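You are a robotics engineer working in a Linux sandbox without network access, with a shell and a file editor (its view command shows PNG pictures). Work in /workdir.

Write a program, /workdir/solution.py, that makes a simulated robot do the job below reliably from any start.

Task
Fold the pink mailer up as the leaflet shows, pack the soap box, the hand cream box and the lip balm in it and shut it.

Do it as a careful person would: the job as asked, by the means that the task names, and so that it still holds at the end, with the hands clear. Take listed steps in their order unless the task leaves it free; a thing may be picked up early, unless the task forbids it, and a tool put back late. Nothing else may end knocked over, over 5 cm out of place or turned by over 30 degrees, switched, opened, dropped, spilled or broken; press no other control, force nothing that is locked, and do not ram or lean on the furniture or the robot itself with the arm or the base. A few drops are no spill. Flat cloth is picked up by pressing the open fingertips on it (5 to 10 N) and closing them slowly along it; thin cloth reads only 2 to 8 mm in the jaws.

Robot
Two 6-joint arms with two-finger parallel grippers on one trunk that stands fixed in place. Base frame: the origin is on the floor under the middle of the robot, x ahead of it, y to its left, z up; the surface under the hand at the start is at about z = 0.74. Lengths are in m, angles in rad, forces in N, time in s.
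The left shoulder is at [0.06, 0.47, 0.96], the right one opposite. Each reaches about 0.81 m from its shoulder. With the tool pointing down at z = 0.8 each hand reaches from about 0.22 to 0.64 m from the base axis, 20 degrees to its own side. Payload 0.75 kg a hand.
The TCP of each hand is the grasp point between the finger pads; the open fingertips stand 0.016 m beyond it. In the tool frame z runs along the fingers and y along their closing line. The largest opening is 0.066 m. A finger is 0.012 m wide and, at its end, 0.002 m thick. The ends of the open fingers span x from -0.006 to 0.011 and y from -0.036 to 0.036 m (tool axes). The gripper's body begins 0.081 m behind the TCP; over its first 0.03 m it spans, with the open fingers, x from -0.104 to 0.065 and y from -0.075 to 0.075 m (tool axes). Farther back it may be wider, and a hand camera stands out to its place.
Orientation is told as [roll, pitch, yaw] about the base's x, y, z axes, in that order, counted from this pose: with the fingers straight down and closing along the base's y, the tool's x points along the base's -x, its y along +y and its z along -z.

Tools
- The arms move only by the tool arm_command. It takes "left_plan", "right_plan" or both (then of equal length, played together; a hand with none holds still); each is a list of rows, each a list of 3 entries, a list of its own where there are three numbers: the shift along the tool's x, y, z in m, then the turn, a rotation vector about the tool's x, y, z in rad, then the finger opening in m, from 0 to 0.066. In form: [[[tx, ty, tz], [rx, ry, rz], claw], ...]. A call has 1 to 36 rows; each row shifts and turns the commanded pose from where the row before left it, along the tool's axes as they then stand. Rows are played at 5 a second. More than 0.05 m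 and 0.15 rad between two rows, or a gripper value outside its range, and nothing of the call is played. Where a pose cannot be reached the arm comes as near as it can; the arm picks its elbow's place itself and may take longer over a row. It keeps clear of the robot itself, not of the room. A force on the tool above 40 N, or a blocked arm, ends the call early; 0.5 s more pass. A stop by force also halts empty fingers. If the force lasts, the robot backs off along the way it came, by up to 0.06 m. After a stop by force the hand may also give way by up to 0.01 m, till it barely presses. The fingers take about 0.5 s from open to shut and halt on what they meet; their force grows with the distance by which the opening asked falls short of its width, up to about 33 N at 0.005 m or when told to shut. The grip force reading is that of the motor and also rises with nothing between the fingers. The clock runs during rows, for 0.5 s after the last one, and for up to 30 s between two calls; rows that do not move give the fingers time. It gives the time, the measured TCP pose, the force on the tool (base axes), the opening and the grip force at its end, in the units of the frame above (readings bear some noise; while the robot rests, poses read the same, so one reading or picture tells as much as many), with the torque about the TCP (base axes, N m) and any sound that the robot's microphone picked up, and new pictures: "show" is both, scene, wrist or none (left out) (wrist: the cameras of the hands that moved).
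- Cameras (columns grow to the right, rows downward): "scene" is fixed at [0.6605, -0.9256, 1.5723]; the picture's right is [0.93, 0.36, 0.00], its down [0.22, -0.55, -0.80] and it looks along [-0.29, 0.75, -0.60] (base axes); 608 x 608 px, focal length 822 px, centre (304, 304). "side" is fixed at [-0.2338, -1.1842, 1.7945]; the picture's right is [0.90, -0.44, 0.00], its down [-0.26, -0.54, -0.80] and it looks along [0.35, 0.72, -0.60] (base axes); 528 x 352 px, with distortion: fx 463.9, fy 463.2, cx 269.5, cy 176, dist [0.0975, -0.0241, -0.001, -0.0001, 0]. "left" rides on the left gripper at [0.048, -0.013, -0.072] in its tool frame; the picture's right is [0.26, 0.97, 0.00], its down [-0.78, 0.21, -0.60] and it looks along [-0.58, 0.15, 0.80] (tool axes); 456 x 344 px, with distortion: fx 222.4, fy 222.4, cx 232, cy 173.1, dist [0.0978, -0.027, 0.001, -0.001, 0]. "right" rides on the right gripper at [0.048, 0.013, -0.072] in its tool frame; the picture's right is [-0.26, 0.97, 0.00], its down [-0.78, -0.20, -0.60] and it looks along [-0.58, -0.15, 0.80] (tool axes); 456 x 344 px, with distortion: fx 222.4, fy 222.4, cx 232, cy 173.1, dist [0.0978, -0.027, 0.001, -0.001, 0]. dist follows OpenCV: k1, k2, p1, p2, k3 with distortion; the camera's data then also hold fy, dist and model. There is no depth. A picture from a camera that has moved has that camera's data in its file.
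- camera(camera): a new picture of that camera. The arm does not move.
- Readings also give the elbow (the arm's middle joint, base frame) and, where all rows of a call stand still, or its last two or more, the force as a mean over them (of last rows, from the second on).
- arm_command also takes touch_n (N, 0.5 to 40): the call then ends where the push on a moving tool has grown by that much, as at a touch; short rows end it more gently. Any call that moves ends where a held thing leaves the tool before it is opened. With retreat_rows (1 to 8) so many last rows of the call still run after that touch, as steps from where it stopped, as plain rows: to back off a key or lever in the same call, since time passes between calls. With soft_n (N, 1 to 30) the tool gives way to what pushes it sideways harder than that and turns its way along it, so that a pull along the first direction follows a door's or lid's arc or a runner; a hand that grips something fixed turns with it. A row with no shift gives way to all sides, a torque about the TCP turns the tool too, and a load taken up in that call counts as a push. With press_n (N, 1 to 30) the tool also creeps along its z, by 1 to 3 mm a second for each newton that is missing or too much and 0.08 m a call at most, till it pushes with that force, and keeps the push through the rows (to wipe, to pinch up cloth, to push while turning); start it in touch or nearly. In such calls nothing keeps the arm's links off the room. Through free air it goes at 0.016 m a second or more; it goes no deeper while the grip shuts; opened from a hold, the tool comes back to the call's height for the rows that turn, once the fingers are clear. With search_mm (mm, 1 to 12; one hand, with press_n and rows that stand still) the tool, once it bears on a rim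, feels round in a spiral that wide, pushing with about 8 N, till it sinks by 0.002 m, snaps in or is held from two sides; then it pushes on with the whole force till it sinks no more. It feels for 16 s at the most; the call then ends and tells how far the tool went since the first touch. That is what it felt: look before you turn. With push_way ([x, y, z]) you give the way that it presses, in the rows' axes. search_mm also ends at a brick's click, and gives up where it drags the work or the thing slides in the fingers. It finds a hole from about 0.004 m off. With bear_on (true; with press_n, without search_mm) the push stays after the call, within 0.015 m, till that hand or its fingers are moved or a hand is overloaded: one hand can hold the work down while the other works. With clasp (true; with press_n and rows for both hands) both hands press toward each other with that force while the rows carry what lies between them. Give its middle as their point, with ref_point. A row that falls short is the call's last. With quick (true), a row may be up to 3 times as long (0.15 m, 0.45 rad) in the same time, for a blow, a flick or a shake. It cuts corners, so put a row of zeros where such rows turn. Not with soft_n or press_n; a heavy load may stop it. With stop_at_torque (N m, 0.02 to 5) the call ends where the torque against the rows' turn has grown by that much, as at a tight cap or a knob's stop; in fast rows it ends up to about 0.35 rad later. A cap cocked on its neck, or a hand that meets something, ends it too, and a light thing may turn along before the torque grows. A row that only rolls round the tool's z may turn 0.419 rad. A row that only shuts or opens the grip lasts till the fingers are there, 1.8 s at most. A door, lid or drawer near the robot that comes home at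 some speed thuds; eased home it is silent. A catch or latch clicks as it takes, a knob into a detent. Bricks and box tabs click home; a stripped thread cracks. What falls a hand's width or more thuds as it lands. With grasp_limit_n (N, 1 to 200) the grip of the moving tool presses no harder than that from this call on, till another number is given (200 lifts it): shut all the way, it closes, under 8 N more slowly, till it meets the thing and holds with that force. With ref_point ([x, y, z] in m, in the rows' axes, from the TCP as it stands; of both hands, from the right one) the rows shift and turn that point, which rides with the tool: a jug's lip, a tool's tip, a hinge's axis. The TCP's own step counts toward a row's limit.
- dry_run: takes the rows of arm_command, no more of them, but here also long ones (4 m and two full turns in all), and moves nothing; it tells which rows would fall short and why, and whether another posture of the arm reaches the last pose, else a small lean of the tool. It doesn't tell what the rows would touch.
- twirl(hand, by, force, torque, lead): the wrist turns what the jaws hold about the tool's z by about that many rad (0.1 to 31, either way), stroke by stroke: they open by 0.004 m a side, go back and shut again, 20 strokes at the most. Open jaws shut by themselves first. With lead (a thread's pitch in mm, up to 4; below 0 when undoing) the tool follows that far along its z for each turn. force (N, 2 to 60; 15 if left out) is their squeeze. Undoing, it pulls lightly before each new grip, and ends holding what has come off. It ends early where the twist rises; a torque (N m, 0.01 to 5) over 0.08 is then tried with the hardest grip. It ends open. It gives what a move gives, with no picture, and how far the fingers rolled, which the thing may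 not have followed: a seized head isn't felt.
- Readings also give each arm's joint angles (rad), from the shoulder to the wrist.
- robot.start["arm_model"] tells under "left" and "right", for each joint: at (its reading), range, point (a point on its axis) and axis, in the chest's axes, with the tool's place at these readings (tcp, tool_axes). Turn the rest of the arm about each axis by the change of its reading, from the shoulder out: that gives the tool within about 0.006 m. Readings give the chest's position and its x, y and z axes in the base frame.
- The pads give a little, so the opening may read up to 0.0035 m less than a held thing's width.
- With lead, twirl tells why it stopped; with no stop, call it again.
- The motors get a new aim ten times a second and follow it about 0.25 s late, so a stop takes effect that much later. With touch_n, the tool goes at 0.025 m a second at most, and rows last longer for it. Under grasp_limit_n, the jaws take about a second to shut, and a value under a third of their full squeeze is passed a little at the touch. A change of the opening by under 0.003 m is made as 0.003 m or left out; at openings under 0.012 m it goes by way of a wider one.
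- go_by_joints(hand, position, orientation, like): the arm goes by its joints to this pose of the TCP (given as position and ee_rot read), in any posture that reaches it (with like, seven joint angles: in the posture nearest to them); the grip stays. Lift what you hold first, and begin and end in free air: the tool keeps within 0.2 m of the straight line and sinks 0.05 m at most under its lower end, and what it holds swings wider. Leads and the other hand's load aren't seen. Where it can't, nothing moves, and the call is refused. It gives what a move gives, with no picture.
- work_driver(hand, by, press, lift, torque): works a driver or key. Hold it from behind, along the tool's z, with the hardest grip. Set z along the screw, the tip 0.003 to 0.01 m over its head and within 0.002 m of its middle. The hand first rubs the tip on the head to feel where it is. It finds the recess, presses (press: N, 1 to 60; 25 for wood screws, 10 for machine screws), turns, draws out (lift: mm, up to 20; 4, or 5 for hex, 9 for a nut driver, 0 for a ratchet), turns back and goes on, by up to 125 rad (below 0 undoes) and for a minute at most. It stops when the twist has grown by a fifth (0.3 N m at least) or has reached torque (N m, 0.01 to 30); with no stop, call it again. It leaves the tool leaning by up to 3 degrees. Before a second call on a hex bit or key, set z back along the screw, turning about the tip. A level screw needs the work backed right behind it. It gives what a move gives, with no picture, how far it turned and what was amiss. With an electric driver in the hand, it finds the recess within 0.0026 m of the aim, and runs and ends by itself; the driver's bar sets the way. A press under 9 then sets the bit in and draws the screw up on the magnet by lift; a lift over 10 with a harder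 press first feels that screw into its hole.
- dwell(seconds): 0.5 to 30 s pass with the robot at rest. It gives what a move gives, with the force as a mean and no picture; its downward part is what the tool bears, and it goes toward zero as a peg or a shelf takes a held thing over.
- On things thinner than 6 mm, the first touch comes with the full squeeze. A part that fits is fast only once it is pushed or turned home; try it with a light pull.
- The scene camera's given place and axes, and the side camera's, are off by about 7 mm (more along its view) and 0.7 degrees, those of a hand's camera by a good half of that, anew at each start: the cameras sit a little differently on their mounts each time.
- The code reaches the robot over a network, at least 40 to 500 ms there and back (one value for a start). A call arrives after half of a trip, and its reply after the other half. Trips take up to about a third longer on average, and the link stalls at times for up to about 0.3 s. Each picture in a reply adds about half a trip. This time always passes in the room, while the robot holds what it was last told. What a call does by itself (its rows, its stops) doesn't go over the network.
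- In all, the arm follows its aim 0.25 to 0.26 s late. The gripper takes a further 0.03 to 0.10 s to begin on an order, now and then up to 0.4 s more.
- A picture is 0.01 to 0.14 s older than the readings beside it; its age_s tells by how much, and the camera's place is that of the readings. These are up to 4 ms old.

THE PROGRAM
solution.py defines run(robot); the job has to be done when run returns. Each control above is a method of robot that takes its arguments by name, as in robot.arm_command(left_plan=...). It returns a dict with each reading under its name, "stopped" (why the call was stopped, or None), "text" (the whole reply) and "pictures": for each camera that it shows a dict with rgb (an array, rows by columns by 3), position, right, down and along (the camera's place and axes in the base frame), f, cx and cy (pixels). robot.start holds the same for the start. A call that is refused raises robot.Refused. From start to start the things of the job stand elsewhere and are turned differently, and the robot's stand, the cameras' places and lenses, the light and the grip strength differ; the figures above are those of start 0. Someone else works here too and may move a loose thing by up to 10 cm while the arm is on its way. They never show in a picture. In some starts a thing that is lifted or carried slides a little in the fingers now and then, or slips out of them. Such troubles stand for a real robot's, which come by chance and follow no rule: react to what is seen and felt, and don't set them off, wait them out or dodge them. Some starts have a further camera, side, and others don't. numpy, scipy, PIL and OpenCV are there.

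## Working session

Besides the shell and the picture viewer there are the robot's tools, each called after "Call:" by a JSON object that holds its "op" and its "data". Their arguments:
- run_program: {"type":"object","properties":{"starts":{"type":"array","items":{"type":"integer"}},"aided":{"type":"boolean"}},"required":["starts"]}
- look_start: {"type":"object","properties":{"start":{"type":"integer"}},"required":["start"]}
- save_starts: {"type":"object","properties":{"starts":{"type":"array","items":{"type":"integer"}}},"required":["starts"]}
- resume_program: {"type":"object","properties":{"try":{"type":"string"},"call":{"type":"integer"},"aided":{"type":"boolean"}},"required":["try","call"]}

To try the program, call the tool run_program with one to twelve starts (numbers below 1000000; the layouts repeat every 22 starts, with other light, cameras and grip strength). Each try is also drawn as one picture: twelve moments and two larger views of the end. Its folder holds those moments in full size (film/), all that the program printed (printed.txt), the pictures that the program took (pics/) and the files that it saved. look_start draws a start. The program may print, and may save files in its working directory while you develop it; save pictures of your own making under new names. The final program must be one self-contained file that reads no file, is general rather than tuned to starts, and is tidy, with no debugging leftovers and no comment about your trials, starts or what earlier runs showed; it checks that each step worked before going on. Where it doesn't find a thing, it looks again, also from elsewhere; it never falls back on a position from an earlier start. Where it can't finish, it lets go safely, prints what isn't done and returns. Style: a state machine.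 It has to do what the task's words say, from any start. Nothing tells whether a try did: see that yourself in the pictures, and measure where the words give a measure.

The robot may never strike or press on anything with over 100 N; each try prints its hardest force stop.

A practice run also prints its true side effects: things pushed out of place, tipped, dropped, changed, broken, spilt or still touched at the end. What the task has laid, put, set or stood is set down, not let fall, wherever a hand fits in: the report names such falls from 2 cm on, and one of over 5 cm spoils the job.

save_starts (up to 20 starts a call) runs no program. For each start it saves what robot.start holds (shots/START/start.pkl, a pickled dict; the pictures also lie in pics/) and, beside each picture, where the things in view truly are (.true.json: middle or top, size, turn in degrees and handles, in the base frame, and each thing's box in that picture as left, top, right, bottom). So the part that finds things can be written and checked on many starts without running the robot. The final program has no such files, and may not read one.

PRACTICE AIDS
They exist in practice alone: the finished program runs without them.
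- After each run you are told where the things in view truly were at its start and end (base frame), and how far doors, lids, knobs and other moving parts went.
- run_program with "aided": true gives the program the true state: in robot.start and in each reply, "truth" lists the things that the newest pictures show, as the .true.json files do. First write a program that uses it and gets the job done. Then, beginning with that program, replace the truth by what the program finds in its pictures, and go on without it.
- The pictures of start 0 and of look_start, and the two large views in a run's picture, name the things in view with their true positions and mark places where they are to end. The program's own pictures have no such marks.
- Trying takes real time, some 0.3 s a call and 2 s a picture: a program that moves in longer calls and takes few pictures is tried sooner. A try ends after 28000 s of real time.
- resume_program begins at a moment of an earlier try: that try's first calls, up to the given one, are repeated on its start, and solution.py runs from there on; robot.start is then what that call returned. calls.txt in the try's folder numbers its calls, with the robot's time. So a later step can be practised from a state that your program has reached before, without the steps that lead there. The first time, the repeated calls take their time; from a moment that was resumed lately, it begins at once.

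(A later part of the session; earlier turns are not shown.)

Call:
{"op": "run_program", "data": {"starts": [200,201,202,203,204,205,206,207,208,209,210,211], "aided": true}}

```text
start 200: the program ran to its end; ended at 1384 s after 740 calls; force stops 0; side effects: none; picture: runs/096_start200/film.png
truly, at the start (base frame, m): pink mailer middle [0.277, 0.09, 0.741], turned -119.0 degrees; soap box middle [0.502, -0.235, 0.748], turned 113.0 degrees; pink mailer inside top [0.281, 0.088, 0.743], turned -119.0 degrees; hand cream box middle [0.36, -0.227, 0.748], turned -76.0 degrees; lip balm middle [0.374, 0.407, 0.748], turned 75.0 degrees; pink mailer right back ear middle [0.294, -0.057, 0.741], turned to 0.0 degrees (shut 90.0, open 0.0); pink mailer right outer wall middle [0.213, -0.023, 0.741], turned to -0.0 degrees (shut 90.0, open 0.0); pink mailer right wall top middle [0.196, -0.054, 0.741], turned to 0.0 degrees (shut 90.0, open 0.0); pink mailer right inner wall middle [0.179, -0.084, 0.741], turned to 0.0 degrees (shut 90.0, open 0.0); pink mailer right lid wing middle [0.375, -0.092, 0.741], turned to 0.0 degrees (shut 90.0, open 0.0); pink mailer back wall middle [0.354, 0.047, 0.741], turned to -0.0 degrees (shut 90.0, open 0.0); pink mailer right front ear middle [0.143, 0.028, 0.741], turned to -0.0 degrees (shut 90.0, open 0.0); pink mailer lid middle [0.429, 0.004, 0.741], turned to -0.0 degrees (shut 90.0, open 0.0); pink mailer left outer wall middle [0.341, 0.203, 0.741], turned to -0.0 degrees (shut 90.0, open 0.0); pink mailer left wall top middle [0.358, 0.234, 0.741], turned to 0.0 degrees (shut 90.0, open 0.0); pink mailer left back ear middle [0.411, 0.152, 0.741], turned to 0.0 degrees (shut 90.0, open 0.0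)
truly, at the end (base frame, m): caddy handle middle [0.325, -0.355, 0.812], turned 180.0 degrees; orange bottle middle [0.405, -0.415, 0.782], turned -90.0 degrees; pink mailer left wall top middle [0.39, 0.128, 0.805], turned to 89.0 degrees (shut 90.0, open 0.0); purple cap middle [0.295, -0.435, 0.754], turned 180.0 degrees; pink mailer left outer wall middle [0.39, 0.131, 0.773], turned to 89.6 degrees (shut 90.0, open 0.0); pink mailer left lid wing middle [0.391, 0.12, 0.779], turned to 89.0 degrees (shut 90.0, open 0.0); pink mailer left inner wall middle [0.39, 0.124, 0.774], turned to 90.3 degrees (shut 90.0, open 0.0); purple bottle middle [0.405, -0.49, 0.782], turned -90.0 degrees; green cap middle [0.295, -0.505, 0.754], turned 180.0 degrees; pink mailer right wall top middle [0.386, -0.063, 0.804], turned to 94.5 degrees (shut 90.0, open 0.0); pink mailer right outer wall middle [0.386, -0.066, 0.773], turned to 89.6 degrees (shut 90.0, open 0.0); pink mailer right lid wing middle [0.387, -0.055, 0.779], turned to 88.2 degrees (shut 90.0, open 0.0); pink mailer right inner wall middle [0.386, -0.059, 0.773], turned to 85.7 degrees (shut 90.0, open 0.0); pink mailer lid middle [0.389, 0.033, 0.802], turned to 91.5 degrees (shut 90.0, open 0.0); pink mailer front wall middle [0.331, 0.034, 0.773], turned to 89.4 degrees (shut 90.0, open 0.0); green bottle middle [0.405, -0.565, 0.782], turned -90.0 degrees
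truly, parts that move: pink mailer right back ear turns from 90 (shut) to 0 (open) degrees: 0 at the start, -0.9 to 138.6 on the way, 89.5 at the end; pink mailer right outer wall turns from 90 (shut) to 0 (open) degrees: -0 at the start, -0.3 to 90.4 on the way, 89.6 at the end; pink mailer right wall top turns from 90 (shut) to 0 (open) degrees: 0 at the start, 0 to 98.8 on the way, 94.5 at the end; pink mailer right inner wall turns from 90 (shut) to 0 (open) degrees: 0 at the start, -0.2 to 104.9 on the way, 85.7 at the end; pink mailer right lid wing turns from 90 (shut) to 0 (open) degrees: 0 at the start, 0 to 91.9 on the way, 88.2 at the end; pink mailer back wall turns from 90 (shut) to 0 (open) degrees: -0 at the start, -0 to 114.6 on the way, 90.9 at the end; pink mailer right front ear turns from 90 (shut) to 0 (open) degrees: -0 at the start, -11.4 to 148.8 on the way, 89.5 at the end; pink mailer lid turns from 90 (shut) to 0 (open) degrees: -0 at the start, -21 to 91.5 on the way, 91.5 at the end

start 201: the program ran to its end; ended at 1523 s after 756 calls; force stops 0; side effects: none; picture: runs/096_start201/film.png
truly, at the start (base frame, m): pink mailer middle [0.351, -0.08, 0.741], turned -59.0 degrees; soap box middle [0.307, -0.333, 0.748], turned 51.0 degrees; pink mailer inside top [0.354, -0.078, 0.743], turned -59.0 degrees; hand cream box middle [0.65, -0.157, 0.748], turned 40.0 degrees; lip balm middle [0.495, 0.374, 0.748], turned 134.0 degrees; pink mailer left back ear middle [0.364, 0.067, 0.741], turned to 0.0 degrees (shut 90.0, open 0.0); caddy handle middle [0.375, -0.405, 0.812], turned 180.0 degrees; pink mailer right front ear middle [0.338, -0.228, 0.741], turned to -0.0 degrees (shut 90.0, open 0.0);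 pink mailer left wall top middle [0.266, 0.061, 0.741], turned to 0.0 degrees (shut 90.0, open 0.0); pink mailer left inner wall middle [0.249, 0.091, 0.741], turned to 0.0 degrees (shut 90.0, open 0.0); pink mailer right outer wall middle [0.418, -0.192, 0.741], turned to -0.0 degrees (shut 90.0, open 0.0); pink mailer left outer wall middle [0.284, 0.031, 0.741], turned to -0.0 degrees (shut 90.0, open 0.0); pink mailer right wall top middle [0.435, -0.222, 0.741], turned to 0.0 degrees (shut 90.0, open 0.0); pink mailer left lid wing middle [0.444, 0.104, 0.741], turned to 0.0 degrees (shut 90.0, open 0.0); pink mailer right inner wall middle [0.453, -0.251, 0.741], turned to 0.0 degrees (shut 90.0, open 0.0); pink mailer front wall middle [0.276, -0.125, 0.741], turned to 0.0 degrees (shut 90.0, open 0.0)
truly, at the end (base frame, m): caddy handle middle [0.375, -0.405, 0.812], turned 180.0 degrees; pink mailer left wall top middle [0.423, 0.102, 0.804], turned to 93.2 degrees (shut 90.0, open 0.0); pink mailer right wall top middle [0.412, -0.088, 0.804], turned to 94.7 degrees (shut 90.0, open 0.0); purple cap middle [0.345, -0.485, 0.754], turned 180.0 degrees; orange bottle middle [0.455, -0.465, 0.782], turned -90.0 degrees; pink mailer left outer wall middle [0.423, 0.105, 0.773], turned to 89.6 degrees (shut 90.0, open 0.0); pink mailer left lid wing middle [0.424, 0.094, 0.779], turned to 89.0 degrees (shut 90.0, open 0.0); pink mailer left inner wall middle [0.423, 0.098, 0.773], turned to 86.2 degrees (shut 90.0, open 0.0); pink mailer right outer wall middle [0.412, -0.091, 0.773], turned to 89.6 degrees (shut 90.0, open 0.0); pink mailer right lid wing middle [0.414, -0.081, 0.779], turned to 88.1 degrees (shut 90.0, open 0.0); pink mailer right inner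 wall middle [0.413, -0.085, 0.773], turned to 85.5 degrees (shut 90.0, open 0.0); green cap middle [0.345, -0.555, 0.754], turned 180.0 degrees; purple bottle middle [0.455, -0.54, 0.782], turned -90.0 degrees; pink mailer lid middle [0.418, 0.007, 0.802], turned to 91.3 degrees (shut 90.0, open 0.0); pink mailer front wall middle [0.361, 0.01, 0.773], turned to 89.3 degrees (shut 90.0, open 0.0); pink mailer back wall middle [0.474, 0.004, 0.773], turned to 91.1 degrees (shut 90.0, open 0.0)
truly, parts that move: pink mailer left back ear turns from 90 (shut) to 0 (open) degrees: 0 at the start, -11.5 to 133.7 on the way, 89.5 at the end; pink mailer right front ear turns from 90 (shut) to 0 (open) degrees: -0 at the start, -27 to 143.8 on the way, 89.5 at the end; pink mailer left wall top turns from 90 (shut) to 0 (open) degrees: 0 at the start, 0 to 98.9 on the way, 93.2 at the end; pink mailer left inner wall turns from 90 (shut) to 0 (open) degrees: 0 at the start, 0 to 106.2 on the way, 86.2 at the end; pink mailer right outer wall turns from 90 (shut) to 0 (open) degrees: -0 at the start, -0 to 90.4 on the way, 89.6 at the end; pink mailer left outer wall turns from 90 (shut) to 0 (open) degrees: -0 at the start, -1.7 to 90.4 on the way, 89.6 at the end; pink mailer right wall top turns from 90 (shut) to 0 (open) degrees: 0 at the start, 0 to 95.1 on the way, 94.7 at the end; pink mailer left lid wing turns from 90 (shut) to 0 (open) degrees: 0 at the start, 0 to 90.1 on the way, 89 at the end

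start 202: the program ran to its end; ended at 1634 s after 844 calls; force stops 0; side effects: none; picture: runs/096_start202/film.png
truly, at the start (base frame, m): pink mailer middle [0.327, 0.015, 0.741], turned -116.0 degrees; soap box middle [0.546, -0.252, 0.748], turned -73.0 degrees; pink mailer inside top [0.33, 0.013, 0.743], turned -116.0 degrees; hand cream box middle [0.352, -0.261, 0.748], turned 92.0 degrees; lip balm middle [0.573, 0.244, 0.748], turned -38.0 degrees; pink mailer right back ear middle [0.352, -0.131, 0.741], turned to 0.0 degrees (shut 90.0, open 0.0); pink mailer right outer wall middle [0.27, -0.102, 0.741], turned to -0.0 degrees (shut 90.0, open 0.0); pink mailer right wall top middle [0.255, -0.134, 0.741], turned to 0.0 degrees (shut 90.0, open 0.0); pink mailer right inner wall middle [0.24, -0.165, 0.741], turned to 0.0 degrees (shut 90.0, open 0.0); pink mailer left front ear middle [0.301, 0.16, 0.741], turned to -0.0 degrees (shut 90.0, open 0.0); pink mailer left outer wall middle [0.383, 0.132, 0.741], turned to -0.0 degrees (shut 90.0, open 0.0); pink mailer right lid wing middle [0.436, -0.161, 0.741], turned to 0.0 degrees (shut 90.0, open 0.0); pink mailer left wall top middle [0.399, 0.163, 0.741], turned to 0.0 degrees (shut 90.0, open 0.0); pink mailer back wall middle [0.406, -0.024, 0.741], turned to -0.0 degrees (shut 90.0, open 0.0); pink mailer left inner wall middle [0.414, 0.194, 0.741], turned to 0.0 degrees (shut 90.0, open 0.0); pink mailer front wall middle [0.248, 0.053, 0.741], turned to 0.0 degrees (shut 90.0, open 0.0)
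truly, at the end (base frame, m): pink mailer middle [0.409, -0.052, 0.741], turned -89.0 degrees; soap box middle [0.413, -0.095, 0.751], turned -173.0 degrees; pink mailer inside top [0.413, -0.052, 0.743], turned -89.0 degrees; hand cream box middle [0.407, -0.049, 0.751], turned -178.0 degrees; lip balm middle [0.564, 0.283, 0.761], turned 3.0 degrees; pink mailer left lid wing middle [0.473, 0.06, 0.859], turned to 7.3 degrees (shut 90.0, open 0.0); pink mailer right lid wing middle [0.481, -0.161, 0.858], turned to 0.6 degrees (shut 90.0, open 0.0); pink mailer tuck flap middle [0.497, -0.05, 0.939], turned to 0.0 degrees (shut 90.0, open 0.0); pink mailer left wall top middle [0.407, 0.043, 0.805], turned to 88.1 degrees (shut 90.0, open 0.0); pink mailer right wall top middle [0.411, -0.147, 0.805], turned to 84.3 degrees (shut 90.0, open 0.0); pink mailer lid middle [0.479, -0.05, 0.858], turned to -12.7 degrees (shut 90.0, open 0.0); pink mailer left outer wall middle [0.407, 0.047, 0.773], turned to 89.6 degrees (shut 90.0, open 0.0); pink mailer left front ear middle [0.375, 0.043, 0.772], turned to 89.5 degrees (shut 90.0, open 0.0); pink mailer left inner wall middle [0.407, 0.04, 0.774], turned to 91.3 degrees (shut 90.0, open 0.0); pink mailer right outer wall middle [0.411, -0.15, 0.773], turned to 89.6 degrees (shut 90.0, open 0.0); pink mailer right front ear middle [0.379, -0.148, 0.772], turned to 89.5 degrees (shut 90.0, open 0.0)
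truly, parts that move: pink mailer right back ear turns from 90 (shut) to 0 (open) degrees: 0 at the start, -1.1 to 134.8 on the way, 89.5 at the end; pink mailer right outer wall turns from 90 (shut) to 0 (open) degrees: -0 at the start, -0.1 to 90.5 on the way, 89.6 at the end; pink mailer right wall top turns from 90 (shut) to 0 (open) degrees: 0 at the start, 0 to 85.2 on the way, 84.3 at the end; pink mailer right inner wall turns from 90 (shut) to 0 (open) degrees: 0 at the start, -0.1 to 125.4 on the way, 95 at the end; pink mailer left front ear turns from 90 (shut) to 0 (open) degrees: -0 at the start, -17.1 to 143.2 on the way, 89.5 at the end; pink mailer left outer wall turns from 90 (shut) to 0 (open) degrees: -0 at the start, -7.3 to 90.4 on the way, 89.6 at the end; pink mailer right lid wing turns from 90 (shut) to 0 (open) degrees: 0 at the start, 0 to 0.7 on the way, 0.6 at the end; pink mailer left wall top turns from 90 (shut) to 0 (open) degrees: 0 at the start, 0 to 97.1 on the way, 88.1 at the end
pack the hand cream box: an item slipped out of the fingers
pack the hand cream box: the hand cream box is not where it was
pack the lip balm: an item slipped out of the fingers
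pack the lip balm: an item slipped out of the fingers
pack the lip balm: the lip balm is not in sight
pack the lip balm: the lip balm is not in sight

start 203: the program ran to its end; ended at 1714 s after 816 calls; force stops 0; side effects: none; picture: runs/096_start203/film.png
truly, at the start (base frame, m): pink mailer middle [0.299, -0.036, 0.741], turned -77.0 degrees; soap box middle [0.362, -0.335, 0.748], turned 6.0 degrees; pink mailer inside top [0.303, -0.035, 0.743], turned -77.0 degrees; hand cream box middle [0.602, -0.33, 0.748], turned 137.0 degrees; lip balm middle [0.325, 0.42, 0.748], turned -86.0 degrees; pink mailer right inner wall middle [0.345, -0.23, 0.741], turned to 0.0 degrees (shut 90.0, open 0.0); caddy handle middle [0.325, -0.455, 0.812], turned -180.0 degrees; pink mailer right wall top middle [0.337, -0.196, 0.741], turned to 0.0 degrees (shut 90.0, open 0.0); pink mailer right back ear middle [0.411, -0.133, 0.741], turned to 0.0 degrees (shut 90.0, open 0.0); pink mailer right outer wall middle [0.329, -0.162, 0.741], turned to -0.0 degrees (shut 90.0, open 0.0); pink mailer right lid wing middle [0.494, -0.103, 0.741], turned to 0.0 degrees (shut 90.0, open 0.0); pink mailer right front ear middle [0.242, -0.173, 0.741], turned to -0.0 degrees (shut 90.0, open 0.0); pink mailer left outer wall middle [0.269, 0.091, 0.741], turned to -0.0 degrees (shut 90.0, open 0.0); pink mailer left wall top middle [0.261, 0.124, 0.741], turned to 0.0 degrees (shut 90.0, open 0.0); pink mailer left back ear middle [0.355, 0.101, 0.741], turned to 0.0 degrees (shut 90.0, open 0.0); pink mailer left front ear middle [0.187, 0.061, 0.741], turned to -0.0 degrees (shut 90.0, open 0.0)
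truly, at the end (base frame, m): caddy handle middle [0.325, -0.455, 0.812], turned -180.0 degrees; pink mailer right wall top middle [0.412, -0.091, 0.804], turned to 93.0 degrees (shut 90.0, open 0.0); pink mailer right outer wall middle [0.411, -0.094, 0.773], turned to 89.6 degrees (shut 90.0, open 0.0); orange bottle middle [0.405, -0.515, 0.782], turned -90.0 degrees; pink mailer right lid wing middle [0.416, -0.085, 0.779], turned to 88.1 degrees (shut 90.0, open 0.0); pink mailer right inner wall middle [0.414, -0.088, 0.773], turned to 87.2 degrees (shut 90.0, open 0.0); pink mailer left wall top middle [0.487, 0.084, 0.804], turned to 93.7 degrees (shut 90.0, open 0.0); purple cap middle [0.295, -0.535, 0.754], turned -180.0 degrees; pink mailer left outer wall middle [0.488, 0.087, 0.773], turned to 89.6 degrees (shut 90.0, open 0.0); pink mailer left lid wing middle [0.485, 0.076, 0.779], turned to 89.0 degrees (shut 90.0, open 0.0); pink mailer left inner wall middle [0.486, 0.08, 0.773], turned to 85.6 degrees (shut 90.0, open 0.0); pink mailer front wall middle [0.397, 0.019, 0.773], turned to 89.2 degrees (shut 90.0, open 0.0); pink mailer tuck flap middle [0.4, 0.017, 0.772], turned to 88.3 degrees (shut 90.0, open 0.0); purple bottle middle [0.405, -0.59, 0.782], turned -90.0 degrees; pink mailer lid middle [0.45, -0.004, 0.802], turned to 91.3 degrees (shut 90.0, open 0.0); green cap middle [0.295, -0.605, 0.754], turned -180.0 degrees
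truly, parts that move: pink mailer right inner wall turns from 90 (shut) to 0 (open) degrees: 0 at the start, -0.1 to 108.4 on the way, 87.2 at the end; pink mailer right wall top turns from 90 (shut) to 0 (open) degrees: 0 at the start, -0.6 to 93.2 on the way, 93 at the end; pink mailer right back ear turns from 90 (shut) to 0 (open) degrees: 0 at the start, -1 to 134.2 on the way, 89.5 at the end; pink mailer right outer wall turns from 90 (shut) to 0 (open) degrees: -0 at the start, -0 to 90.4 on the way, 89.6 at the end; pink mailer right lid wing turns from 90 (shut) to 0 (open) degrees: 0 at the start, 0 to 90.9 on the way, 88.1 at the end; pink mailer right front ear turns from 90 (shut) to 0 (open) degrees: -0 at the start, -18.9 to 143.1 on the way, 89.5 at the end; pink mailer left outer wall turns from 90 (shut) to 0 (open) degrees: -0 at the start, -3 to 90.4 on the way, 89.6 at the end; pink mailer left wall top turns from 90 (shut) to 0 (open) degrees: 0 at the start, 0 to 99.1 on the way, 93.7 at the end
pack the lip balm: the lip balm is not where it was
shut the lid: the mailer is not seen where it was

start 204: the program ran to its end; ended at 1429 s after 786 calls; force stops 0; side effects: none; picture: runs/096_start204/film.png
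truly, at the start (base frame, m): pink mailer middle [0.313, -0.018, 0.741], turned -63.0 degrees; soap box middle [0.573, -0.217, 0.748], turned 169.0 degrees; pink mailer inside top [0.317, -0.016, 0.743], turned -63.0 degrees; hand cream box middle [0.445, -0.362, 0.748], turned 71.0 degrees; lip balm middle [0.419, 0.311, 0.748], turned 117.0 degrees; pink mailer left back ear middle [0.336, 0.128, 0.741], turned to 0.0 degrees (shut 90.0, open 0.0); pink mailer right wall top middle [0.388, -0.165, 0.741], turned to 0.0 degrees (shut 90.0, open 0.0); pink mailer right inner wall middle [0.403, -0.195, 0.741], turned to 0.0 degrees (shut 90.0, open 0.0); pink mailer right outer wall middle [0.372, -0.134, 0.741], turned to -0.0 degrees (shut 90.0, open 0.0); caddy handle middle [0.375, -0.405, 0.812], turned 180.0 degrees; pink mailer back wall middle [0.392, 0.022, 0.741], turned to -0.0 degrees (shut 90.0, open 0.0); pink mailer left outer wall middle [0.254, 0.098, 0.741], turned to -0.0 degrees (shut 90.0, open 0.0); pink mailer right front ear middle [0.29, -0.164, 0.741], turned to -0.0 degrees (shut 90.0, open 0.0); pink mailer left lid wing middle [0.419, 0.16, 0.741], turned to 0.0 degrees (shut 90.0, open 0.0); pink mailer left wall top middle [0.239, 0.129, 0.741], turned to 0.0 degrees (shut 90.0, open 0.0); pink mailer lid middle [0.469, 0.061, 0.741], turned to -0.0 degrees (shut 90.0, open 0.0)
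truly, at the end (base frame, m): caddy handle middle [0.375, -0.405, 0.812], turned 180.0 degrees; pink mailer left wall top middle [0.41, 0.109, 0.805], turned to 90.1 degrees (shut 90.0, open 0.0); purple cap middle [0.345, -0.485, 0.754], turned 180.0 degrees; pink mailer left outer wall middle [0.41, 0.112, 0.773], turned to 89.6 degrees (shut 90.0, open 0.0); pink mailer left lid wing middle [0.411, 0.101, 0.779], turned to 89.0 degrees (shut 90.0, open 0.0); pink mailer left inner wall middle [0.41, 0.105, 0.774], turned to 89.3 degrees (shut 90.0, open 0.0); pink mailer right wall top middle [0.404, -0.081, 0.804], turned to 94.9 degrees (shut 90.0, open 0.0); orange bottle middle [0.455, -0.465, 0.782], turned -90.0 degrees; pink mailer right outer wall middle [0.404, -0.085, 0.773], turned to 89.6 degrees (shut 90.0, open 0.0); pink mailer right lid wing middle [0.406, -0.074, 0.779], turned to 88.4 degrees (shut 90.0, open 0.0); pink mailer right inner wall middle [0.405, -0.078, 0.773], turned to 85.1 degrees (shut 90.0, open 0.0); green cap middle [0.345, -0.555, 0.754], turned 180.0 degrees; purple bottle middle [0.455, -0.54, 0.782], turned -90.0 degrees; pink mailer lid middle [0.408, 0.014, 0.802], turned to 91.5 degrees (shut 90.0, open 0.0); pink mailer front wall middle [0.35, 0.016, 0.773], turned to 89.4 degrees (shut 90.0, open 0.0); pink mailer back wall middle [0.463, 0.012, 0.773], turned to 90.9 degrees (shut 90.0, open 0.0)
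truly, parts that move: pink mailer left back ear turns from 90 (shut) to 0 (open) degrees: 0 at the start, -14.1 to 135.3 on the way, 89.5 at the end; pink mailer right wall top turns from 90 (shut) to 0 (open) degrees: 0 at the start, 0 to 95 on the way, 94.9 at the end; pink mailer right inner wall turns from 90 (shut) to 0 (open) degrees: 0 at the start, -0.1 to 110.2 on the way, 85.1 at the end; pink mailer right outer wall turns from 90 (shut) to 0 (open) degrees: -0 at the start, -0 to 90.4 on the way, 89.6 at the end; pink mailer back wall turns from 90 (shut) to 0 (open) degrees: -0 at the start, -0 to 130.1 on the way, 90.9 at the end; pink mailer left outer wall turns from 90 (shut) to 0 (open) degrees: -0 at the start, -7.1 to 90.4 on the way, 89.6 at the end; pink mailer right front ear turns from 90 (shut) to 0 (open) degrees: -0 at the start, -17.1 to 140 on the way, 89.5 at the end; pink mailer left lid wing turns from 90 (shut) to 0 (open) degrees: 0 at the start, -1.8 to 89.5 on the way, 89 at the end

start 205: the program ran to its end; ended at 1439 s after 779 calls; force stops 0; side effects: none; picture: runs/096_start205/film.png
truly, at the start (base frame, m): pink mailer middle [0.304, 0.03, 0.741], turned -102.0 degrees; soap box middle [0.313, -0.315, 0.748], turned 43.0 degrees; pink mailer inside top [0.308, 0.029, 0.743], turned -102.0 degrees; hand cream box middle [0.394, -0.226, 0.748], turned 86.0 degrees; lip balm middle [0.484, 0.231, 0.748], turned -93.0 degrees; caddy handle middle [0.375, -0.405, 0.812], turned 180.0 degrees; pink mailer left back ear middle [0.415, 0.128, 0.741], turned to 0.0 degrees (shut 90.0, open 0.0); pink mailer left outer wall middle [0.332, 0.157, 0.741], turned to -0.0 degrees (shut 90.0, open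 0.0); pink mailer left wall top middle [0.34, 0.191, 0.741], turned to 0.0 degrees (shut 90.0, open 0.0); pink mailer left inner wall middle [0.347, 0.224, 0.741], turned to 0.0 degrees (shut 90.0, open 0.0); orange bottle middle [0.455, -0.465, 0.782], turned -90.0 degrees; pink mailer left lid wing middle [0.499, 0.1, 0.741], turned to 0.0 degrees (shut 90.0, open 0.0); pink mailer left front ear middle [0.246, 0.165, 0.741], turned to -0.0 degrees (shut 90.0, open 0.0); pink mailer right lid wing middle [0.451, -0.116, 0.741], turned to 0.0 degrees (shut 90.0, open 0.0); pink mailer back wall middle [0.391, 0.011, 0.741], turned to -0.0 degrees (shut 90.0, open 0.0); pink mailer right back ear middle [0.363, -0.106, 0.741], turned to 0.0 degrees (shut 90.0, open 0.0)
truly, at the end (base frame, m): caddy handle middle [0.375, -0.405, 0.812], turned 180.0 degrees; pink mailer left wall top middle [0.416, 0.119, 0.805], turned to 89.5 degrees (shut 90.0, open 0.0); pink mailer left outer wall middle [0.416, 0.122, 0.773], turned to 89.6 degrees (shut 90.0, open 0.0); pink mailer left lid wing middle [0.416, 0.111, 0.779], turned to 89.0 degrees (shut 90.0, open 0.0); pink mailer left inner wall middle [0.416, 0.115, 0.774], turned to 89.8 degrees (shut 90.0, open 0.0); purple cap middle [0.345, -0.485, 0.754], turned 180.0 degrees; orange bottle middle [0.455, -0.465, 0.782], turned -90.0 degrees; pink mailer right wall top middle [0.412, -0.072, 0.804], turned to 94.8 degrees (shut 90.0, open 0.0); pink mailer right outer wall middle [0.412, -0.075, 0.773], turned to 89.6 degrees (shut 90.0, open 0.0); pink mailer right lid wing middle [0.413, -0.064, 0.779], turned to 88.1 degrees (shut 90.0, open 0.0); pink mailer right inner wall middle [0.412, -0.068, 0.773], turned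 to 85.4 degrees (shut 90.0, open 0.0); pink mailer lid middle [0.414, 0.024, 0.802], turned to 91.3 degrees (shut 90.0, open 0.0); green cap middle [0.345, -0.555, 0.754], turned 180.0 degrees; purple bottle middle [0.455, -0.54, 0.782], turned -90.0 degrees; pink mailer front wall middle [0.357, 0.025, 0.773], turned to 89.2 degrees (shut 90.0, open 0.0); pink mailer back wall middle [0.47, 0.022, 0.773], turned to 91.1 degrees (shut 90.0, open 0.0)
truly, parts that move: pink mailer left back ear turns from 90 (shut) to 0 (open) degrees: 0 at the start, -10.5 to 134.5 on the way, 89.5 at the end; pink mailer left outer wall turns from 90 (shut) to 0 (open) degrees: -0 at the start, -4.4 to 90.3 on the way, 89.6 at the end; pink mailer left wall top turns from 90 (shut) to 0 (open) degrees: 0 at the start, 0 to 91.6 on the way, 89.5 at the end; pink mailer left inner wall turns from 90 (shut) to 0 (open) degrees: 0 at the start, 0 to 109.1 on the way, 89.8 at the end; pink mailer left lid wing turns from 90 (shut) to 0 (open) degrees: 0 at the start, -1.1 to 90.1 on the way, 89 at the end; pink mailer left front ear turns from 90 (shut) to 0 (open) degrees: -0 at the start, -21.1 to 143.6 on the way, 89.5 at the end; pink mailer right lid wing turns from 90 (shut) to 0 (open) degrees: 0 at the start, 0 to 89.8 on the way, 88.1 at the end; pink mailer back wall turns from 90 (shut) to 0 (open) degrees: -0 at the start, -0 to 120.8 on the way, 91.1 at the end
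make room: the hand cream box is not where it was

start 206: the program ran to its end; ended at 1651 s after 806 calls; force stops 0; side effects: none; picture: runs/096_start206/film.png
truly, at the start (base frame, m): pink mailer middle [0.278, -0.046, 0.741], turned -74.0 degrees; soap box middle [0.308, -0.387, 0.748], turned -10.0 degrees; pink mailer inside top [0.281, -0.045, 0.743], turned -74.0 degrees; hand cream box middle [0.403, -0.319, 0.748], turned -75.0 degrees; lip balm middle [0.344, 0.384, 0.748], turned 117.0 degrees; caddy handle middle [0.325, -0.455, 0.812], turned 180.0 degrees; pink mailer left outer wall middle [0.243, 0.079, 0.741], turned to -0.0 degrees (shut 90.0, open 0.0); pink mailer left back ear middle [0.329, 0.093, 0.741], turned to 0.0 degrees (shut 90.0, open 0.0); pink mailer left wall top middle [0.234, 0.113, 0.741], turned to 0.0 degrees (shut 90.0, open 0.0); pink mailer left inner wall middle [0.224, 0.146, 0.741], turned to 0.0 degrees (shut 90.0, open 0.0); orange bottle middle [0.405, -0.515, 0.782], turned -90.0 degrees; pink mailer left front ear middle [0.162, 0.047, 0.741], turned to -0.0 degrees (shut 90.0, open 0.0); pink mailer back wall middle [0.363, -0.022, 0.741], turned to -0.0 degrees (shut 90.0, open 0.0); pink mailer left lid wing middle [0.417, 0.107, 0.741], turned to 0.0 degrees (shut 90.0, open 0.0); pink mailer right inner wall middle [0.331, -0.238, 0.741], turned to 0.0 degrees (shut 90.0, open 0.0); pink mailer front wall middle [0.193, -0.069, 0.741], turned to 0.0 degrees (shut 90.0, open 0.0)
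truly, at the end (base frame, m): caddy handle middle [0.325, -0.455, 0.812], turned 180.0 degrees; pink mailer left wall top middle [0.426, 0.106, 0.804], turned to 93.7 degrees (shut 90.0, open 0.0); pink mailer right wall top middle [0.413, -0.084, 0.804], turned to 94.9 degrees (shut 90.0, open 0.0); pink mailer left outer wall middle [0.426, 0.109, 0.773], turned to 89.6 degrees (shut 90.0, open 0.0); pink mailer left lid wing middle [0.427, 0.098, 0.779], turned to 89.0 degrees (shut 90.0, open 0.0); pink mailer left inner wall middle [0.426, 0.102, 0.773], turned to 85.7 degrees (shut 90.0, open 0.0); orange bottle middle [0.405, -0.515, 0.782], turned -90.0 degrees; pink mailer right outer wall middle [0.412, -0.087, 0.773], turned to 89.6 degrees (shut 90.0, open 0.0); pink mailer right lid wing middle [0.414, -0.077, 0.779], turned to 88.2 degrees (shut 90.0, open 0.0); pink mailer right inner wall middle [0.413, -0.081, 0.773], turned to 85.2 degrees (shut 90.0, open 0.0); purple cap middle [0.295, -0.535, 0.754], turned 180.0 degrees; pink mailer lid middle [0.42, 0.011, 0.802], turned to 91.5 degrees (shut 90.0, open 0.0); pink mailer front wall middle [0.363, 0.015, 0.773], turned to 89.4 degrees (shut 90.0, open 0.0); purple bottle middle [0.405, -0.59, 0.782], turned -90.0 degrees; green cap middle [0.295, -0.605, 0.754], turned 180.0 degrees; pink mailer back wall middle [0.475, 0.007, 0.773], turned to 90.9 degrees (shut 90.0, open 0.0)
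truly, parts that move: pink mailer left outer wall turns from 90 (shut) to 0 (open) degrees: -0 at the start, -4.8 to 90.4 on the way, 89.6 at the end; pink mailer left back ear turns from 90 (shut) to 0 (open) degrees: 0 at the start, -14.4 to 137.4 on the way, 89.5 at the end; pink mailer left wall top turns from 90 (shut) to 0 (open) degrees: 0 at the start, -0.1 to 97.9 on the way, 93.7 at the end; pink mailer left inner wall turns from 90 (shut) to 0 (open) degrees: 0 at the start, 0 to 107 on the way, 85.7 at the end; pink mailer left front ear turns from 90 (shut) to 0 (open) degrees: -0 at the start, -24.8 to 145.9 on the way, 89.5 at the end; pink mailer back wall turns from 90 (shut) to 0 (open) degrees: -0 at the start, -0 to 122.8 on the way, 90.9 at the end; pink mailer left lid wing turns from 90 (shut) to 0 (open) degrees: 0 at the start, -0.8 to 89 on the way, 89 at the end; pink mailer right inner wall turns from 90 (shut) to 0 (open) degrees: 0 at the start, -1 to 106.6 on the way, 85.2 at the end
make room: an item slipped out of the fingers
make room: an item slipped out of the fingers

start 207: the program ran to its end; ended at 1507 s after 786 calls; force stops 0; side effects: none; picture: runs/096_start207/film.png
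truly, at the start (base frame, m): pink mailer middle [0.342, 0.004, 0.741], turned -90.0 degrees; soap box middle [0.456, -0.199, 0.748], turned -177.0 degrees; pink mailer inside top [0.346, 0.004, 0.743], turned -90.0 degrees; hand cream box middle [0.344, -0.295, 0.748], turned 62.0 degrees; lip balm middle [0.601, 0.242, 0.748], turned 17.0 degrees; pink mailer left outer wall middle [0.342, 0.134, 0.741], turned to -0.0 degrees (shut 90.0, open 0.0); pink mailer left wall top middle [0.342, 0.169, 0.741], turned to 0.0 degrees (shut 90.0, open 0.0); pink mailer left back ear middle [0.428, 0.125, 0.741], turned to 0.0 degrees (shut 90.0, open 0.0); pink mailer left front ear middle [0.255, 0.124, 0.741], turned to -0.0 degrees (shut 90.0, open 0.0); pink mailer back wall middle [0.431, 0.005, 0.741], turned to -0.0 degrees (shut 90.0, open 0.0); pink mailer front wall middle [0.255, 0.004, 0.741], turned to 0.0 degrees (shut 90.0, open 0.0); pink mailer left inner wall middle [0.341, 0.203, 0.741], turned to 0.0 degrees (shut 90.0, open 0.0); pink mailer right wall top middle [0.343, -0.161, 0.741], turned to 0.0 degrees (shut 90.0, open 0.0); pink mailer right inner wall middle [0.343, -0.195, 0.741], turned to 0.0 degrees (shut 90.0, open 0.0); pink mailer right outer wall middle [0.343, -0.126, 0.741], turned to -0.0 degrees (shut 90.0, open 0.0); pink mailer right front ear middle [0.256, -0.116, 0.741], turned to -0.0 degrees (shut 90.0, open 0.0)
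truly, at the end (base frame, m): caddy handle middle [0.375, -0.405, 0.812], turned 180.0 degrees; pink mailer left wall top middle [0.408, 0.122, 0.805], turned to 89.9 degrees (shut 90.0, open 0.0); pink mailer left outer wall middle [0.408, 0.126, 0.773], turned to 89.6 degrees (shut 90.0, open 0.0); pink mailer left lid wing middle [0.41, 0.114, 0.779], turned to 89.0 degrees (shut 90.0, open 0.0); purple cap middle [0.345, -0.485, 0.754], turned 180.0 degrees; orange bottle middle [0.455, -0.465, 0.782], turned -90.0 degrees; pink mailer right wall top middle [0.411, -0.068, 0.804], turned to 94.7 degrees (shut 90.0, open 0.0); pink mailer right outer wall middle [0.411, -0.072, 0.773], turned to 89.6 degrees (shut 90.0, open 0.0); pink mailer right inner wall middle [0.411, -0.065, 0.773], turned to 85.6 degrees (shut 90.0, open 0.0); pink mailer lid middle [0.41, 0.027, 0.802], turned to 91.4 degrees (shut 90.0, open 0.0); green cap middle [0.345, -0.555, 0.754], turned 180.0 degrees; purple bottle middle [0.455, -0.54, 0.782], turned -90.0 degrees; pink mailer front wall middle [0.353, 0.026, 0.773], turned to 89.3 degrees (shut 90.0, open 0.0); pink mailer back wall middle [0.466, 0.028, 0.773], turned to 91.0 degrees (shut 90.0, open 0.0); orange cap middle [0.345, -0.625, 0.754], turned 180.0 degrees; green bottle middle [0.455, -0.615, 0.782], turned -90.0 degrees
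truly, parts that move: pink mailer left outer wall turns from 90 (shut) to 0 (open) degrees: -0 at the start, -3.7 to 90.4 on the way, 89.6 at the end; pink mailer left wall top turns from 90 (shut) to 0 (open) degrees: 0 at the start, 0 to 98.9 on the way, 89.9 at the end; pink mailer left back ear turns from 90 (shut) to 0 (open) degrees: 0 at the start, -7.1 to 135.9 on the way, 89.5 at the end; pink mailer left front ear turns from 90 (shut) to 0 (open) degrees: -0 at the start, -17.3 to 149.2 on the way, 89.5 at the end; pink mailer back wall turns from 90 (shut) to 0 (open) degrees: -0 at the start, -0 to 115.8 on the way, 91 at the end; pink mailer front wall turns from 90 (shut) to 0 (open) degrees: 0 at the start, 0 to 144.1 on the way, 89.3 at the end; pink mailer left inner wall turns from 90 (shut) to 0 (open) degrees: 0 at the start, 0 to 107.5 on the way, 89.5 at the end; pink mailer right wall top turns from 90 (shut) to 0 (open) degrees: 0 at the start, 0 to 94.9 on the way, 94.7 at the end
make room: the fingers missed the soap box

start 208: the program ran to its end; ended at 1467 s after 788 calls; force stops 0; side effects: none; picture: runs/096_start208/film.png
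truly, at the start (base frame, m): pink mailer middle [0.366, -0.082, 0.741], turned -68.0 degrees; soap box middle [0.434, -0.366, 0.748], turned -6.0 degrees; pink mailer inside top [0.37, -0.081, 0.743], turned -68.0 degrees; hand cream box middle [0.559, -0.224, 0.748], turned -140.0 degrees; lip balm middle [0.571, 0.208, 0.748], turned -119.0 degrees; caddy handle middle [0.425, -0.455, 0.812], turned -180.0 degrees; pink mailer left wall top middle [0.304, 0.071, 0.741], turned to 0.0 degrees (shut 90.0, open 0.0); pink mailer left outer wall middle [0.317, 0.039, 0.741], turned to -0.0 degrees (shut 90.0, open 0.0); pink mailer left back ear middle [0.401, 0.062, 0.741], turned to 0.0 degrees (shut 90.0, open 0.0); pink mailer left inner wall middle [0.291, 0.103, 0.741], turned to 0.0 degrees (shut 90.0, open 0.0); pink mailer left front ear middle [0.241, -0.003, 0.741], turned to -0.0 degrees (shut 90.0, open 0.0); pink mailer right inner wall middle [0.44, -0.267, 0.741], turned to 0.0 degrees (shut 90.0, open 0.0); pink mailer left lid wing middle [0.487, 0.086, 0.741], turned to 0.0 degrees (shut 90.0, open 0.0); pink mailer right wall top middle [0.428, -0.235, 0.741], turned to 0.0 degrees (shut 90.0, open 0.0); pink mailer back wall middle [0.448, -0.049, 0.741], turned to -0.0 degrees (shut 90.0, open 0.0); pink mailer right outer wall middle [0.415, -0.203, 0.741], turned to -0.0 degrees (shut 90.0, open 0.0)
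truly, at the end (base frame, m): caddy handle middle [0.425, -0.455, 0.812], turned -180.0 degrees; pink mailer left wall top middle [0.413, 0.106, 0.804], turned to 93.7 degrees (shut 90.0, open 0.0); pink mailer right wall top middle [0.406, -0.084, 0.804], turned to 94.6 degrees (shut 90.0, open 0.0); pink mailer left outer wall middle [0.413, 0.11, 0.773], turned to 89.6 degrees (shut 90.0, open 0.0); pink mailer left lid wing middle [0.414, 0.098, 0.779], turned to 89.0 degrees (shut 90.0, open 0.0); pink mailer left inner wall middle [0.413, 0.103, 0.773], turned to 85.7 degrees (shut 90.0, open 0.0); pink mailer right outer wall middle [0.406, -0.087, 0.773], turned to 89.6 degrees (shut 90.0, open 0.0); pink mailer right lid wing middle [0.407, -0.077, 0.779], turned to 87.9 degrees (shut 90.0, open 0.0); pink mailer right inner wall middle [0.406, -0.081, 0.773], turned to 85.8 degrees (shut 90.0, open 0.0); purple cap middle [0.395, -0.535, 0.754], turned -180.0 degrees; orange bottle middle [0.505, -0.515, 0.782], turned -90.0 degrees; pink mailer lid middle [0.41, 0.011, 0.802], turned to 91.5 degrees (shut 90.0, open 0.0); pink mailer front wall middle [0.352, 0.013, 0.773], turned to 89.4 degrees (shut 90.0, open 0.0); pink mailer back wall middle [0.465, 0.009, 0.773], turned to 90.9 degrees (shut 90.0, open 0.0); green cap middle [0.395, -0.605, 0.754], turned -180.0 degrees; purple bottle middle [0.505, -0.59, 0.782], turned -90.0 degrees
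truly, parts that move: pink mailer left wall top turns from 90 (shut) to 0 (open) degrees: 0 at the start, -0.2 to 99.3 on the way, 93.7 at the end; pink mailer left outer wall turns from 90 (shut) to 0 (open) degrees: -0 at the start, -2.4 to 90.4 on the way, 89.6 at the end; pink mailer left back ear turns from 90 (shut) to 0 (open) degrees: 0 at the start, -3.9 to 133.6 on the way, 89.5 at the end; pink mailer left inner wall turns from 90 (shut) to 0 (open) degrees: 0 at the start, 0 to 107.3 on the way, 85.7 at the end; pink mailer left front ear turns from 90 (shut) to 0 (open) degrees: -0 at the start, -26.9 to 149.1 on the way, 89.5 at the end; pink mailer right inner wall turns from 90 (shut) to 0 (open) degrees: 0 at the start, -0.1 to 108.1 on the way, 85.8 at the end; pink mailer left lid wing turns from 90 (shut) to 0 (open) degrees: 0 at the start, -1.9 to 90.3 on the way, 89 at the end; pink mailer right wall top turns from 90 (shut) to 0 (open) degrees: 0 at the start, 0 to 97.9 on the way, 94.6 at the end
make room: the fingers missed the lip balm

start 209: the program ran to its end; ended at 1472 s after 738 calls; force stops 0; side effects: none; picture: runs/096_start209/film.png
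truly, at the start (base frame, m): pink mailer middle [0.295, -0.063, 0.741], turned -86.0 degrees; soap box middle [0.494, -0.277, 0.748], turned 133.0 degrees; pink mailer inside top [0.299, -0.062, 0.743], turned -86.0 degrees; hand cream box middle [0.359, -0.384, 0.748], turned -170.0 degrees; lip balm middle [0.409, 0.186, 0.748], turned 105.0 degrees; pink mailer left back ear middle [0.372, 0.064, 0.741], turned to 0.0 degrees (shut 90.0, open 0.0); pink mailer left outer wall middle [0.285, 0.067, 0.741], turned to -0.0 degrees (shut 90.0, open 0.0); pink mailer left wall top middle [0.282, 0.102, 0.741], turned to 0.0 degrees (shut 90.0, open 0.0); pink mailer left inner wall middle [0.28, 0.136, 0.741], turned to 0.0 degrees (shut 90.0, open 0.0); caddy handle middle [0.325, -0.455, 0.812], turned -180.0 degrees; pink mailer left lid wing middle [0.461, 0.061, 0.741], turned to 0.0 degrees (shut 90.0, open 0.0); pink mailer back wall middle [0.383, -0.056, 0.741], turned to -0.0 degrees (shut 90.0, open 0.0); pink mailer left front ear middle [0.199, 0.05, 0.741], turned to -0.0 degrees (shut 90.0, open 0.0); pink mailer lid middle [0.469, -0.049, 0.741], turned to -0.0 degrees (shut 90.0, open 0.0); pink mailer front wall middle [0.208, -0.069, 0.741], turned to 0.0 degrees (shut 90.0, open 0.0); pink mailer right inner wall middle [0.31, -0.261, 0.741], turned to 0.0 degrees (shut 90.0, open 0.0)
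truly, at the end (base frame, m): caddy handle middle [0.325, -0.455, 0.812], turned -180.0 degrees; pink mailer left wall top middle [0.408, 0.101, 0.805], turned to 90.0 degrees (shut 90.0, open 0.0); pink mailer right wall top middle [0.399, -0.089, 0.804], turned to 94.8 degrees (shut 90.0, open 0.0); pink mailer left outer wall middle [0.408, 0.105, 0.773], turned to 89.6 degrees (shut 90.0, open 0.0); pink mailer left lid wing middle [0.409, 0.093, 0.779], turned to 89.0 degrees (shut 90.0, open 0.0); pink mailer right outer wall middle [0.399, -0.092, 0.773], turned to 89.6 degrees (shut 90.0, open 0.0); pink mailer right lid wing middle [0.401, -0.082, 0.779], turned to 88.3 degrees (shut 90.0, open 0.0); pink mailer right inner wall middle [0.399, -0.086, 0.773], turned to 85.2 degrees (shut 90.0, open 0.0); orange bottle middle [0.405, -0.515, 0.782], turned -90.0 degrees; purple cap middle [0.295, -0.535, 0.754], turned -180.0 degrees; pink mailer lid middle [0.404, 0.006, 0.802], turned to 91.5 degrees (shut 90.0, open 0.0); pink mailer front wall middle [0.347, 0.009, 0.773], turned to 89.4 degrees (shut 90.0, open 0.0); purple bottle middle [0.405, -0.59, 0.782], turned -90.0 degrees; green cap middle [0.295, -0.605, 0.754], turned -180.0 degrees; pink mailer back wall middle [0.46, 0.003, 0.773], turned to 90.9 degrees (shut 90.0, open 0.0); green bottle middle [0.405, -0.665, 0.782], turned -90.0 degrees
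truly, parts that move: pink mailer left back ear turns from 90 (shut) to 0 (open) degrees: 0 at the start, -6.7 to 134.9 on the way, 89.5 at the end; pink mailer left outer wall turns from 90 (shut) to 0 (open) degrees: -0 at the start, -2.5 to 90.4 on the way, 89.6 at the end; pink mailer left wall top turns from 90 (shut) to 0 (open) degrees: 0 at the start, -0.1 to 99.5 on the way, 90 at the end; pink mailer left inner wall turns from 90 (shut) to 0 (open) degrees: 0 at the start, 0 to 108.2 on the way, 89.4 at the end; pink mailer left lid wing turns from 90 (shut) to 0 (open) degrees: 0 at the start, -1.6 to 89.5 on the way, 89 at the end; pink mailer back wall turns from 90 (shut) to 0 (open) degrees: -0 at the start, -0 to 114.5 on the way, 90.9 at the end; pink mailer left front ear turns from 90 (shut) to 0 (open) degrees: -0 at the start, -31.3 to 148.4 on the way, 89.5 at the end; pink mailer lid turns from 90 (shut) to 0 (open) degrees: -0 at the start, -19.1 to 91.5 on the way, 91.5 at the end

start 210: the program ran to its end; ended at 1301 s after 661 calls; force stops 0; side effects: none; picture: runs/096_start210/film.png
truly, at the start (base frame, m): pink mailer middle [0.341, -0.007, 0.741], turned -80.0 degrees; soap box middle [0.501, -0.214, 0.748], turned 25.0 degrees; pink mailer inside top [0.345, -0.006, 0.743], turned -80.0 degrees; hand cream box middle [0.282, -0.346, 0.748], turned 126.0 degrees; lip balm middle [0.559, 0.326, 0.748], turned -83.0 degrees; caddy handle middle [0.375, -0.405, 0.812], turned 180.0 degrees; pink mailer right inner wall middle [0.375, -0.203, 0.741], turned to 0.0 degrees (shut 90.0, open 0.0); pink mailer right wall top middle [0.369, -0.169, 0.741], turned to 0.0 degrees (shut 90.0, open 0.0);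 orange bottle middle [0.455, -0.465, 0.782], turned -90.0 degrees; pink mailer right outer wall middle [0.363, -0.135, 0.741], turned to -0.0 degrees (shut 90.0, open 0.0); pink mailer left outer wall middle [0.319, 0.121, 0.741], turned to -0.0 degrees (shut 90.0, open 0.0); pink mailer left wall top middle [0.313, 0.155, 0.741], turned to 0.0 degrees (shut 90.0, open 0.0); pink mailer right back ear middle [0.447, -0.11, 0.741], turned to 0.0 degrees (shut 90.0, open 0.0); pink mailer left inner wall middle [0.307, 0.189, 0.741], turned to 0.0 degrees (shut 90.0, open 0.0); pink mailer left back ear middle [0.406, 0.126, 0.741], turned to 0.0 degrees (shut 90.0, open 0.0); pink mailer right front ear middle [0.276, -0.14, 0.741], turned to -0.0 degrees (shut 90.0, open 0.0)
truly, at the end (base frame, m): caddy handle middle [0.375, -0.405, 0.812], turned 180.0 degrees; pink mailer left wall top middle [0.408, 0.107, 0.804], turned to 91.5 degrees (shut 90.0, open 0.0); pink mailer right wall top middle [0.403, -0.083, 0.804], turned to 94.9 degrees (shut 90.0, open 0.0); purple cap middle [0.345, -0.485, 0.754], turned 180.0 degrees; pink mailer left outer wall middle [0.408, 0.111, 0.773], turned to 89.6 degrees (shut 90.0, open 0.0); orange bottle middle [0.455, -0.465, 0.782], turned -90.0 degrees; pink mailer left lid wing middle [0.409, 0.099, 0.779], turned to 89.0 degrees (shut 90.0, open 0.0); pink mailer left inner wall middle [0.408, 0.103, 0.773], turned to 87.9 degrees (shut 90.0, open 0.0); pink mailer right outer wall middle [0.403, -0.086, 0.773], turned to 89.6 degrees (shut 90.0, open 0.0); pink mailer right lid wing middle [0.404, -0.076, 0.779], turned to 88.1 degrees (shut 90.0, open 0.0); pink mailer right inner wall middle [0.403, -0.08, 0.773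], turned to 85.3 degrees (shut 90.0, open 0.0); green cap middle [0.345, -0.555, 0.754], turned 180.0 degrees; purple bottle middle [0.455, -0.54, 0.782], turned -90.0 degrees; pink mailer lid middle [0.406, 0.012, 0.802], turned to 91.5 degrees (shut 90.0, open 0.0); pink mailer front wall middle [0.349, 0.014, 0.773], turned to 89.4 degrees (shut 90.0, open 0.0); pink mailer tuck flap middle [0.352, 0.013, 0.772], turned to 88.1 degrees (shut 90.0, open 0.0)
truly, parts that move: pink mailer right inner wall turns from 90 (shut) to 0 (open) degrees: 0 at the start, -0.1 to 108.5 on the way, 85.3 at the end; pink mailer right wall top turns from 90 (shut) to 0 (open) degrees: 0 at the start, 0 to 95 on the way, 94.9 at the end; pink mailer right outer wall turns from 90 (shut) to 0 (open) degrees: -0 at the start, -0 to 90.4 on the way, 89.6 at the end; pink mailer left outer wall turns from 90 (shut) to 0 (open) degrees: -0 at the start, -1.6 to 90.4 on the way, 89.6 at the end; pink mailer left wall top turns from 90 (shut) to 0 (open) degrees: 0 at the start, -0.2 to 99 on the way, 91.5 at the end; pink mailer right back ear turns from 90 (shut) to 0 (open) degrees: 0 at the start, -0.9 to 131.7 on the way, 89.5 at the end; pink mailer left inner wall turns from 90 (shut) to 0 (open) degrees: 0 at the start, 0 to 107.3 on the way, 87.9 at the end; pink mailer left back ear turns from 90 (shut) to 0 (open) degrees: 0 at the start, -6.6 to 140.2 on the way, 89.5 at the end

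start 211: the program ran to its end; ended at 1314 s after 695 calls; force stops 0; side effects: none; picture: runs/096_start211/film.png
truly, at the start (base frame, m): pink mailer middle [0.379, 0.022, 0.741], turned -60.0 degrees; soap box middle [0.562, -0.22, 0.748], turned -130.0 degrees; pink mailer inside top [0.382, 0.024, 0.743], turned -60.0 degrees; hand cream box middle [0.468, -0.358, 0.748], turned -145.0 degrees; lip balm middle [0.529, 0.377, 0.748], turned 86.0 degrees; pink mailer right front ear middle [0.363, -0.125, 0.741], turned to -0.0 degrees (shut 90.0, open 0.0); pink mailer front wall middle [0.303, -0.021, 0.741], turned to 0.0 degrees (shut 90.0, open 0.0); pink mailer right outer wall middle [0.444, -0.09, 0.741], turned to -0.0 degrees (shut 90.0, open 0.0); pink mailer right wall top middle [0.461, -0.121, 0.741], turned to 0.0 degrees (shut 90.0, open 0.0); pink mailer left outer wall middle [0.314, 0.135, 0.741], turned to -0.0 degrees (shut 90.0, open 0.0); pink mailer left wall top middle [0.297, 0.165, 0.741], turned to 0.0 degrees (shut 90.0, open 0.0); pink mailer left inner wall middle [0.28, 0.195, 0.741], turned to 0.0 degrees (shut 90.0, open 0.0); pink mailer right inner wall middle [0.478, -0.15, 0.741], turned to 0.0 degrees (shut 90.0, open 0.0); pink mailer left back ear middle [0.394, 0.17, 0.741], turned to 0.0 degrees (shut 90.0, open 0.0); pink mailer left front ear middle [0.244, 0.083, 0.741], turned to -0.0 degrees (shut 90.0, open 0.0); caddy handle middle [0.375, -0.405, 0.812], turned -180.0 degrees
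truly, at the end (base frame, m): caddy handle middle [0.375, -0.405, 0.812], turned -180.0 degrees; pink mailer left wall top middle [0.415, 0.121, 0.804], turned to 93.8 degrees (shut 90.0, open 0.0); pink mailer left outer wall middle [0.415, 0.124, 0.773], turned to 89.6 degrees (shut 90.0, open 0.0); purple cap middle [0.345, -0.485, 0.754], turned -180.0 degrees; pink mailer left lid wing middle [0.415, 0.113, 0.779], turned to 89.0 degrees (shut 90.0, open 0.0); pink mailer left inner wall middle [0.414, 0.117, 0.773], turned to 85.5 degrees (shut 90.0, open 0.0); orange bottle middle [0.455, -0.465, 0.782], turned -90.0 degrees; pink mailer right wall top middle [0.403, -0.069, 0.804], turned to 94.9 degrees (shut 90.0, open 0.0); pink mailer right outer wall middle [0.403, -0.072, 0.773], turned to 89.6 degrees (shut 90.0, open 0.0); pink mailer right lid wing middle [0.405, -0.062, 0.779], turned to 88.2 degrees (shut 90.0, open 0.0); pink mailer right inner wall middle [0.404, -0.066, 0.773], turned to 85.2 degrees (shut 90.0, open 0.0); pink mailer lid middle [0.409, 0.026, 0.802], turned to 91.3 degrees (shut 90.0, open 0.0); green cap middle [0.345, -0.555, 0.754], turned -180.0 degrees; purple bottle middle [0.455, -0.54, 0.782], turned -90.0 degrees; pink mailer front wall middle [0.352, 0.029, 0.773], turned to 89.3 degrees (shut 90.0, open 0.0); pink mailer back wall middle [0.465, 0.023, 0.773], turned to 91.1 degrees (shut 90.0, open 0.0)
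truly, parts that move: pink mailer right front ear turns from 90 (shut) to 0 (open) degrees: -0 at the start, -22.5 to 146.7 on the way, 89.5 at the end; pink mailer front wall turns from 90 (shut) to 0 (open) degrees: 0 at the start, 0 to 146.1 on the way, 89.3 at the end; pink mailer right outer wall turns from 90 (shut) to 0 (open) degrees: -0 at the start, -0.3 to 90.4 on the way, 89.6 at the end; pink mailer right wall top turns from 90 (shut) to 0 (open) degrees: 0 at the start, -0.1 to 99.4 on the way, 94.9 at the end; pink mailer left outer wall turns from 90 (shut) to 0 (open) degrees: -0 at the start, -4.9 to 90.4 on the way, 89.6 at the end; pink mailer left wall top turns from 90 (shut) to 0 (open) degrees: 0 at the start, 0 to 99.3 on the way, 93.8 at the end; pink mailer left inner wall turns from 90 (shut) to 0 (open) degrees: 0 at the start, 0 to 107.5 on the way, 85.5 at the end; pink mailer right inner wall turns from 90 (shut) to 0 (open) degrees: 0 at the start, 0 to 108.1 on the way, 85.2 at the end
```

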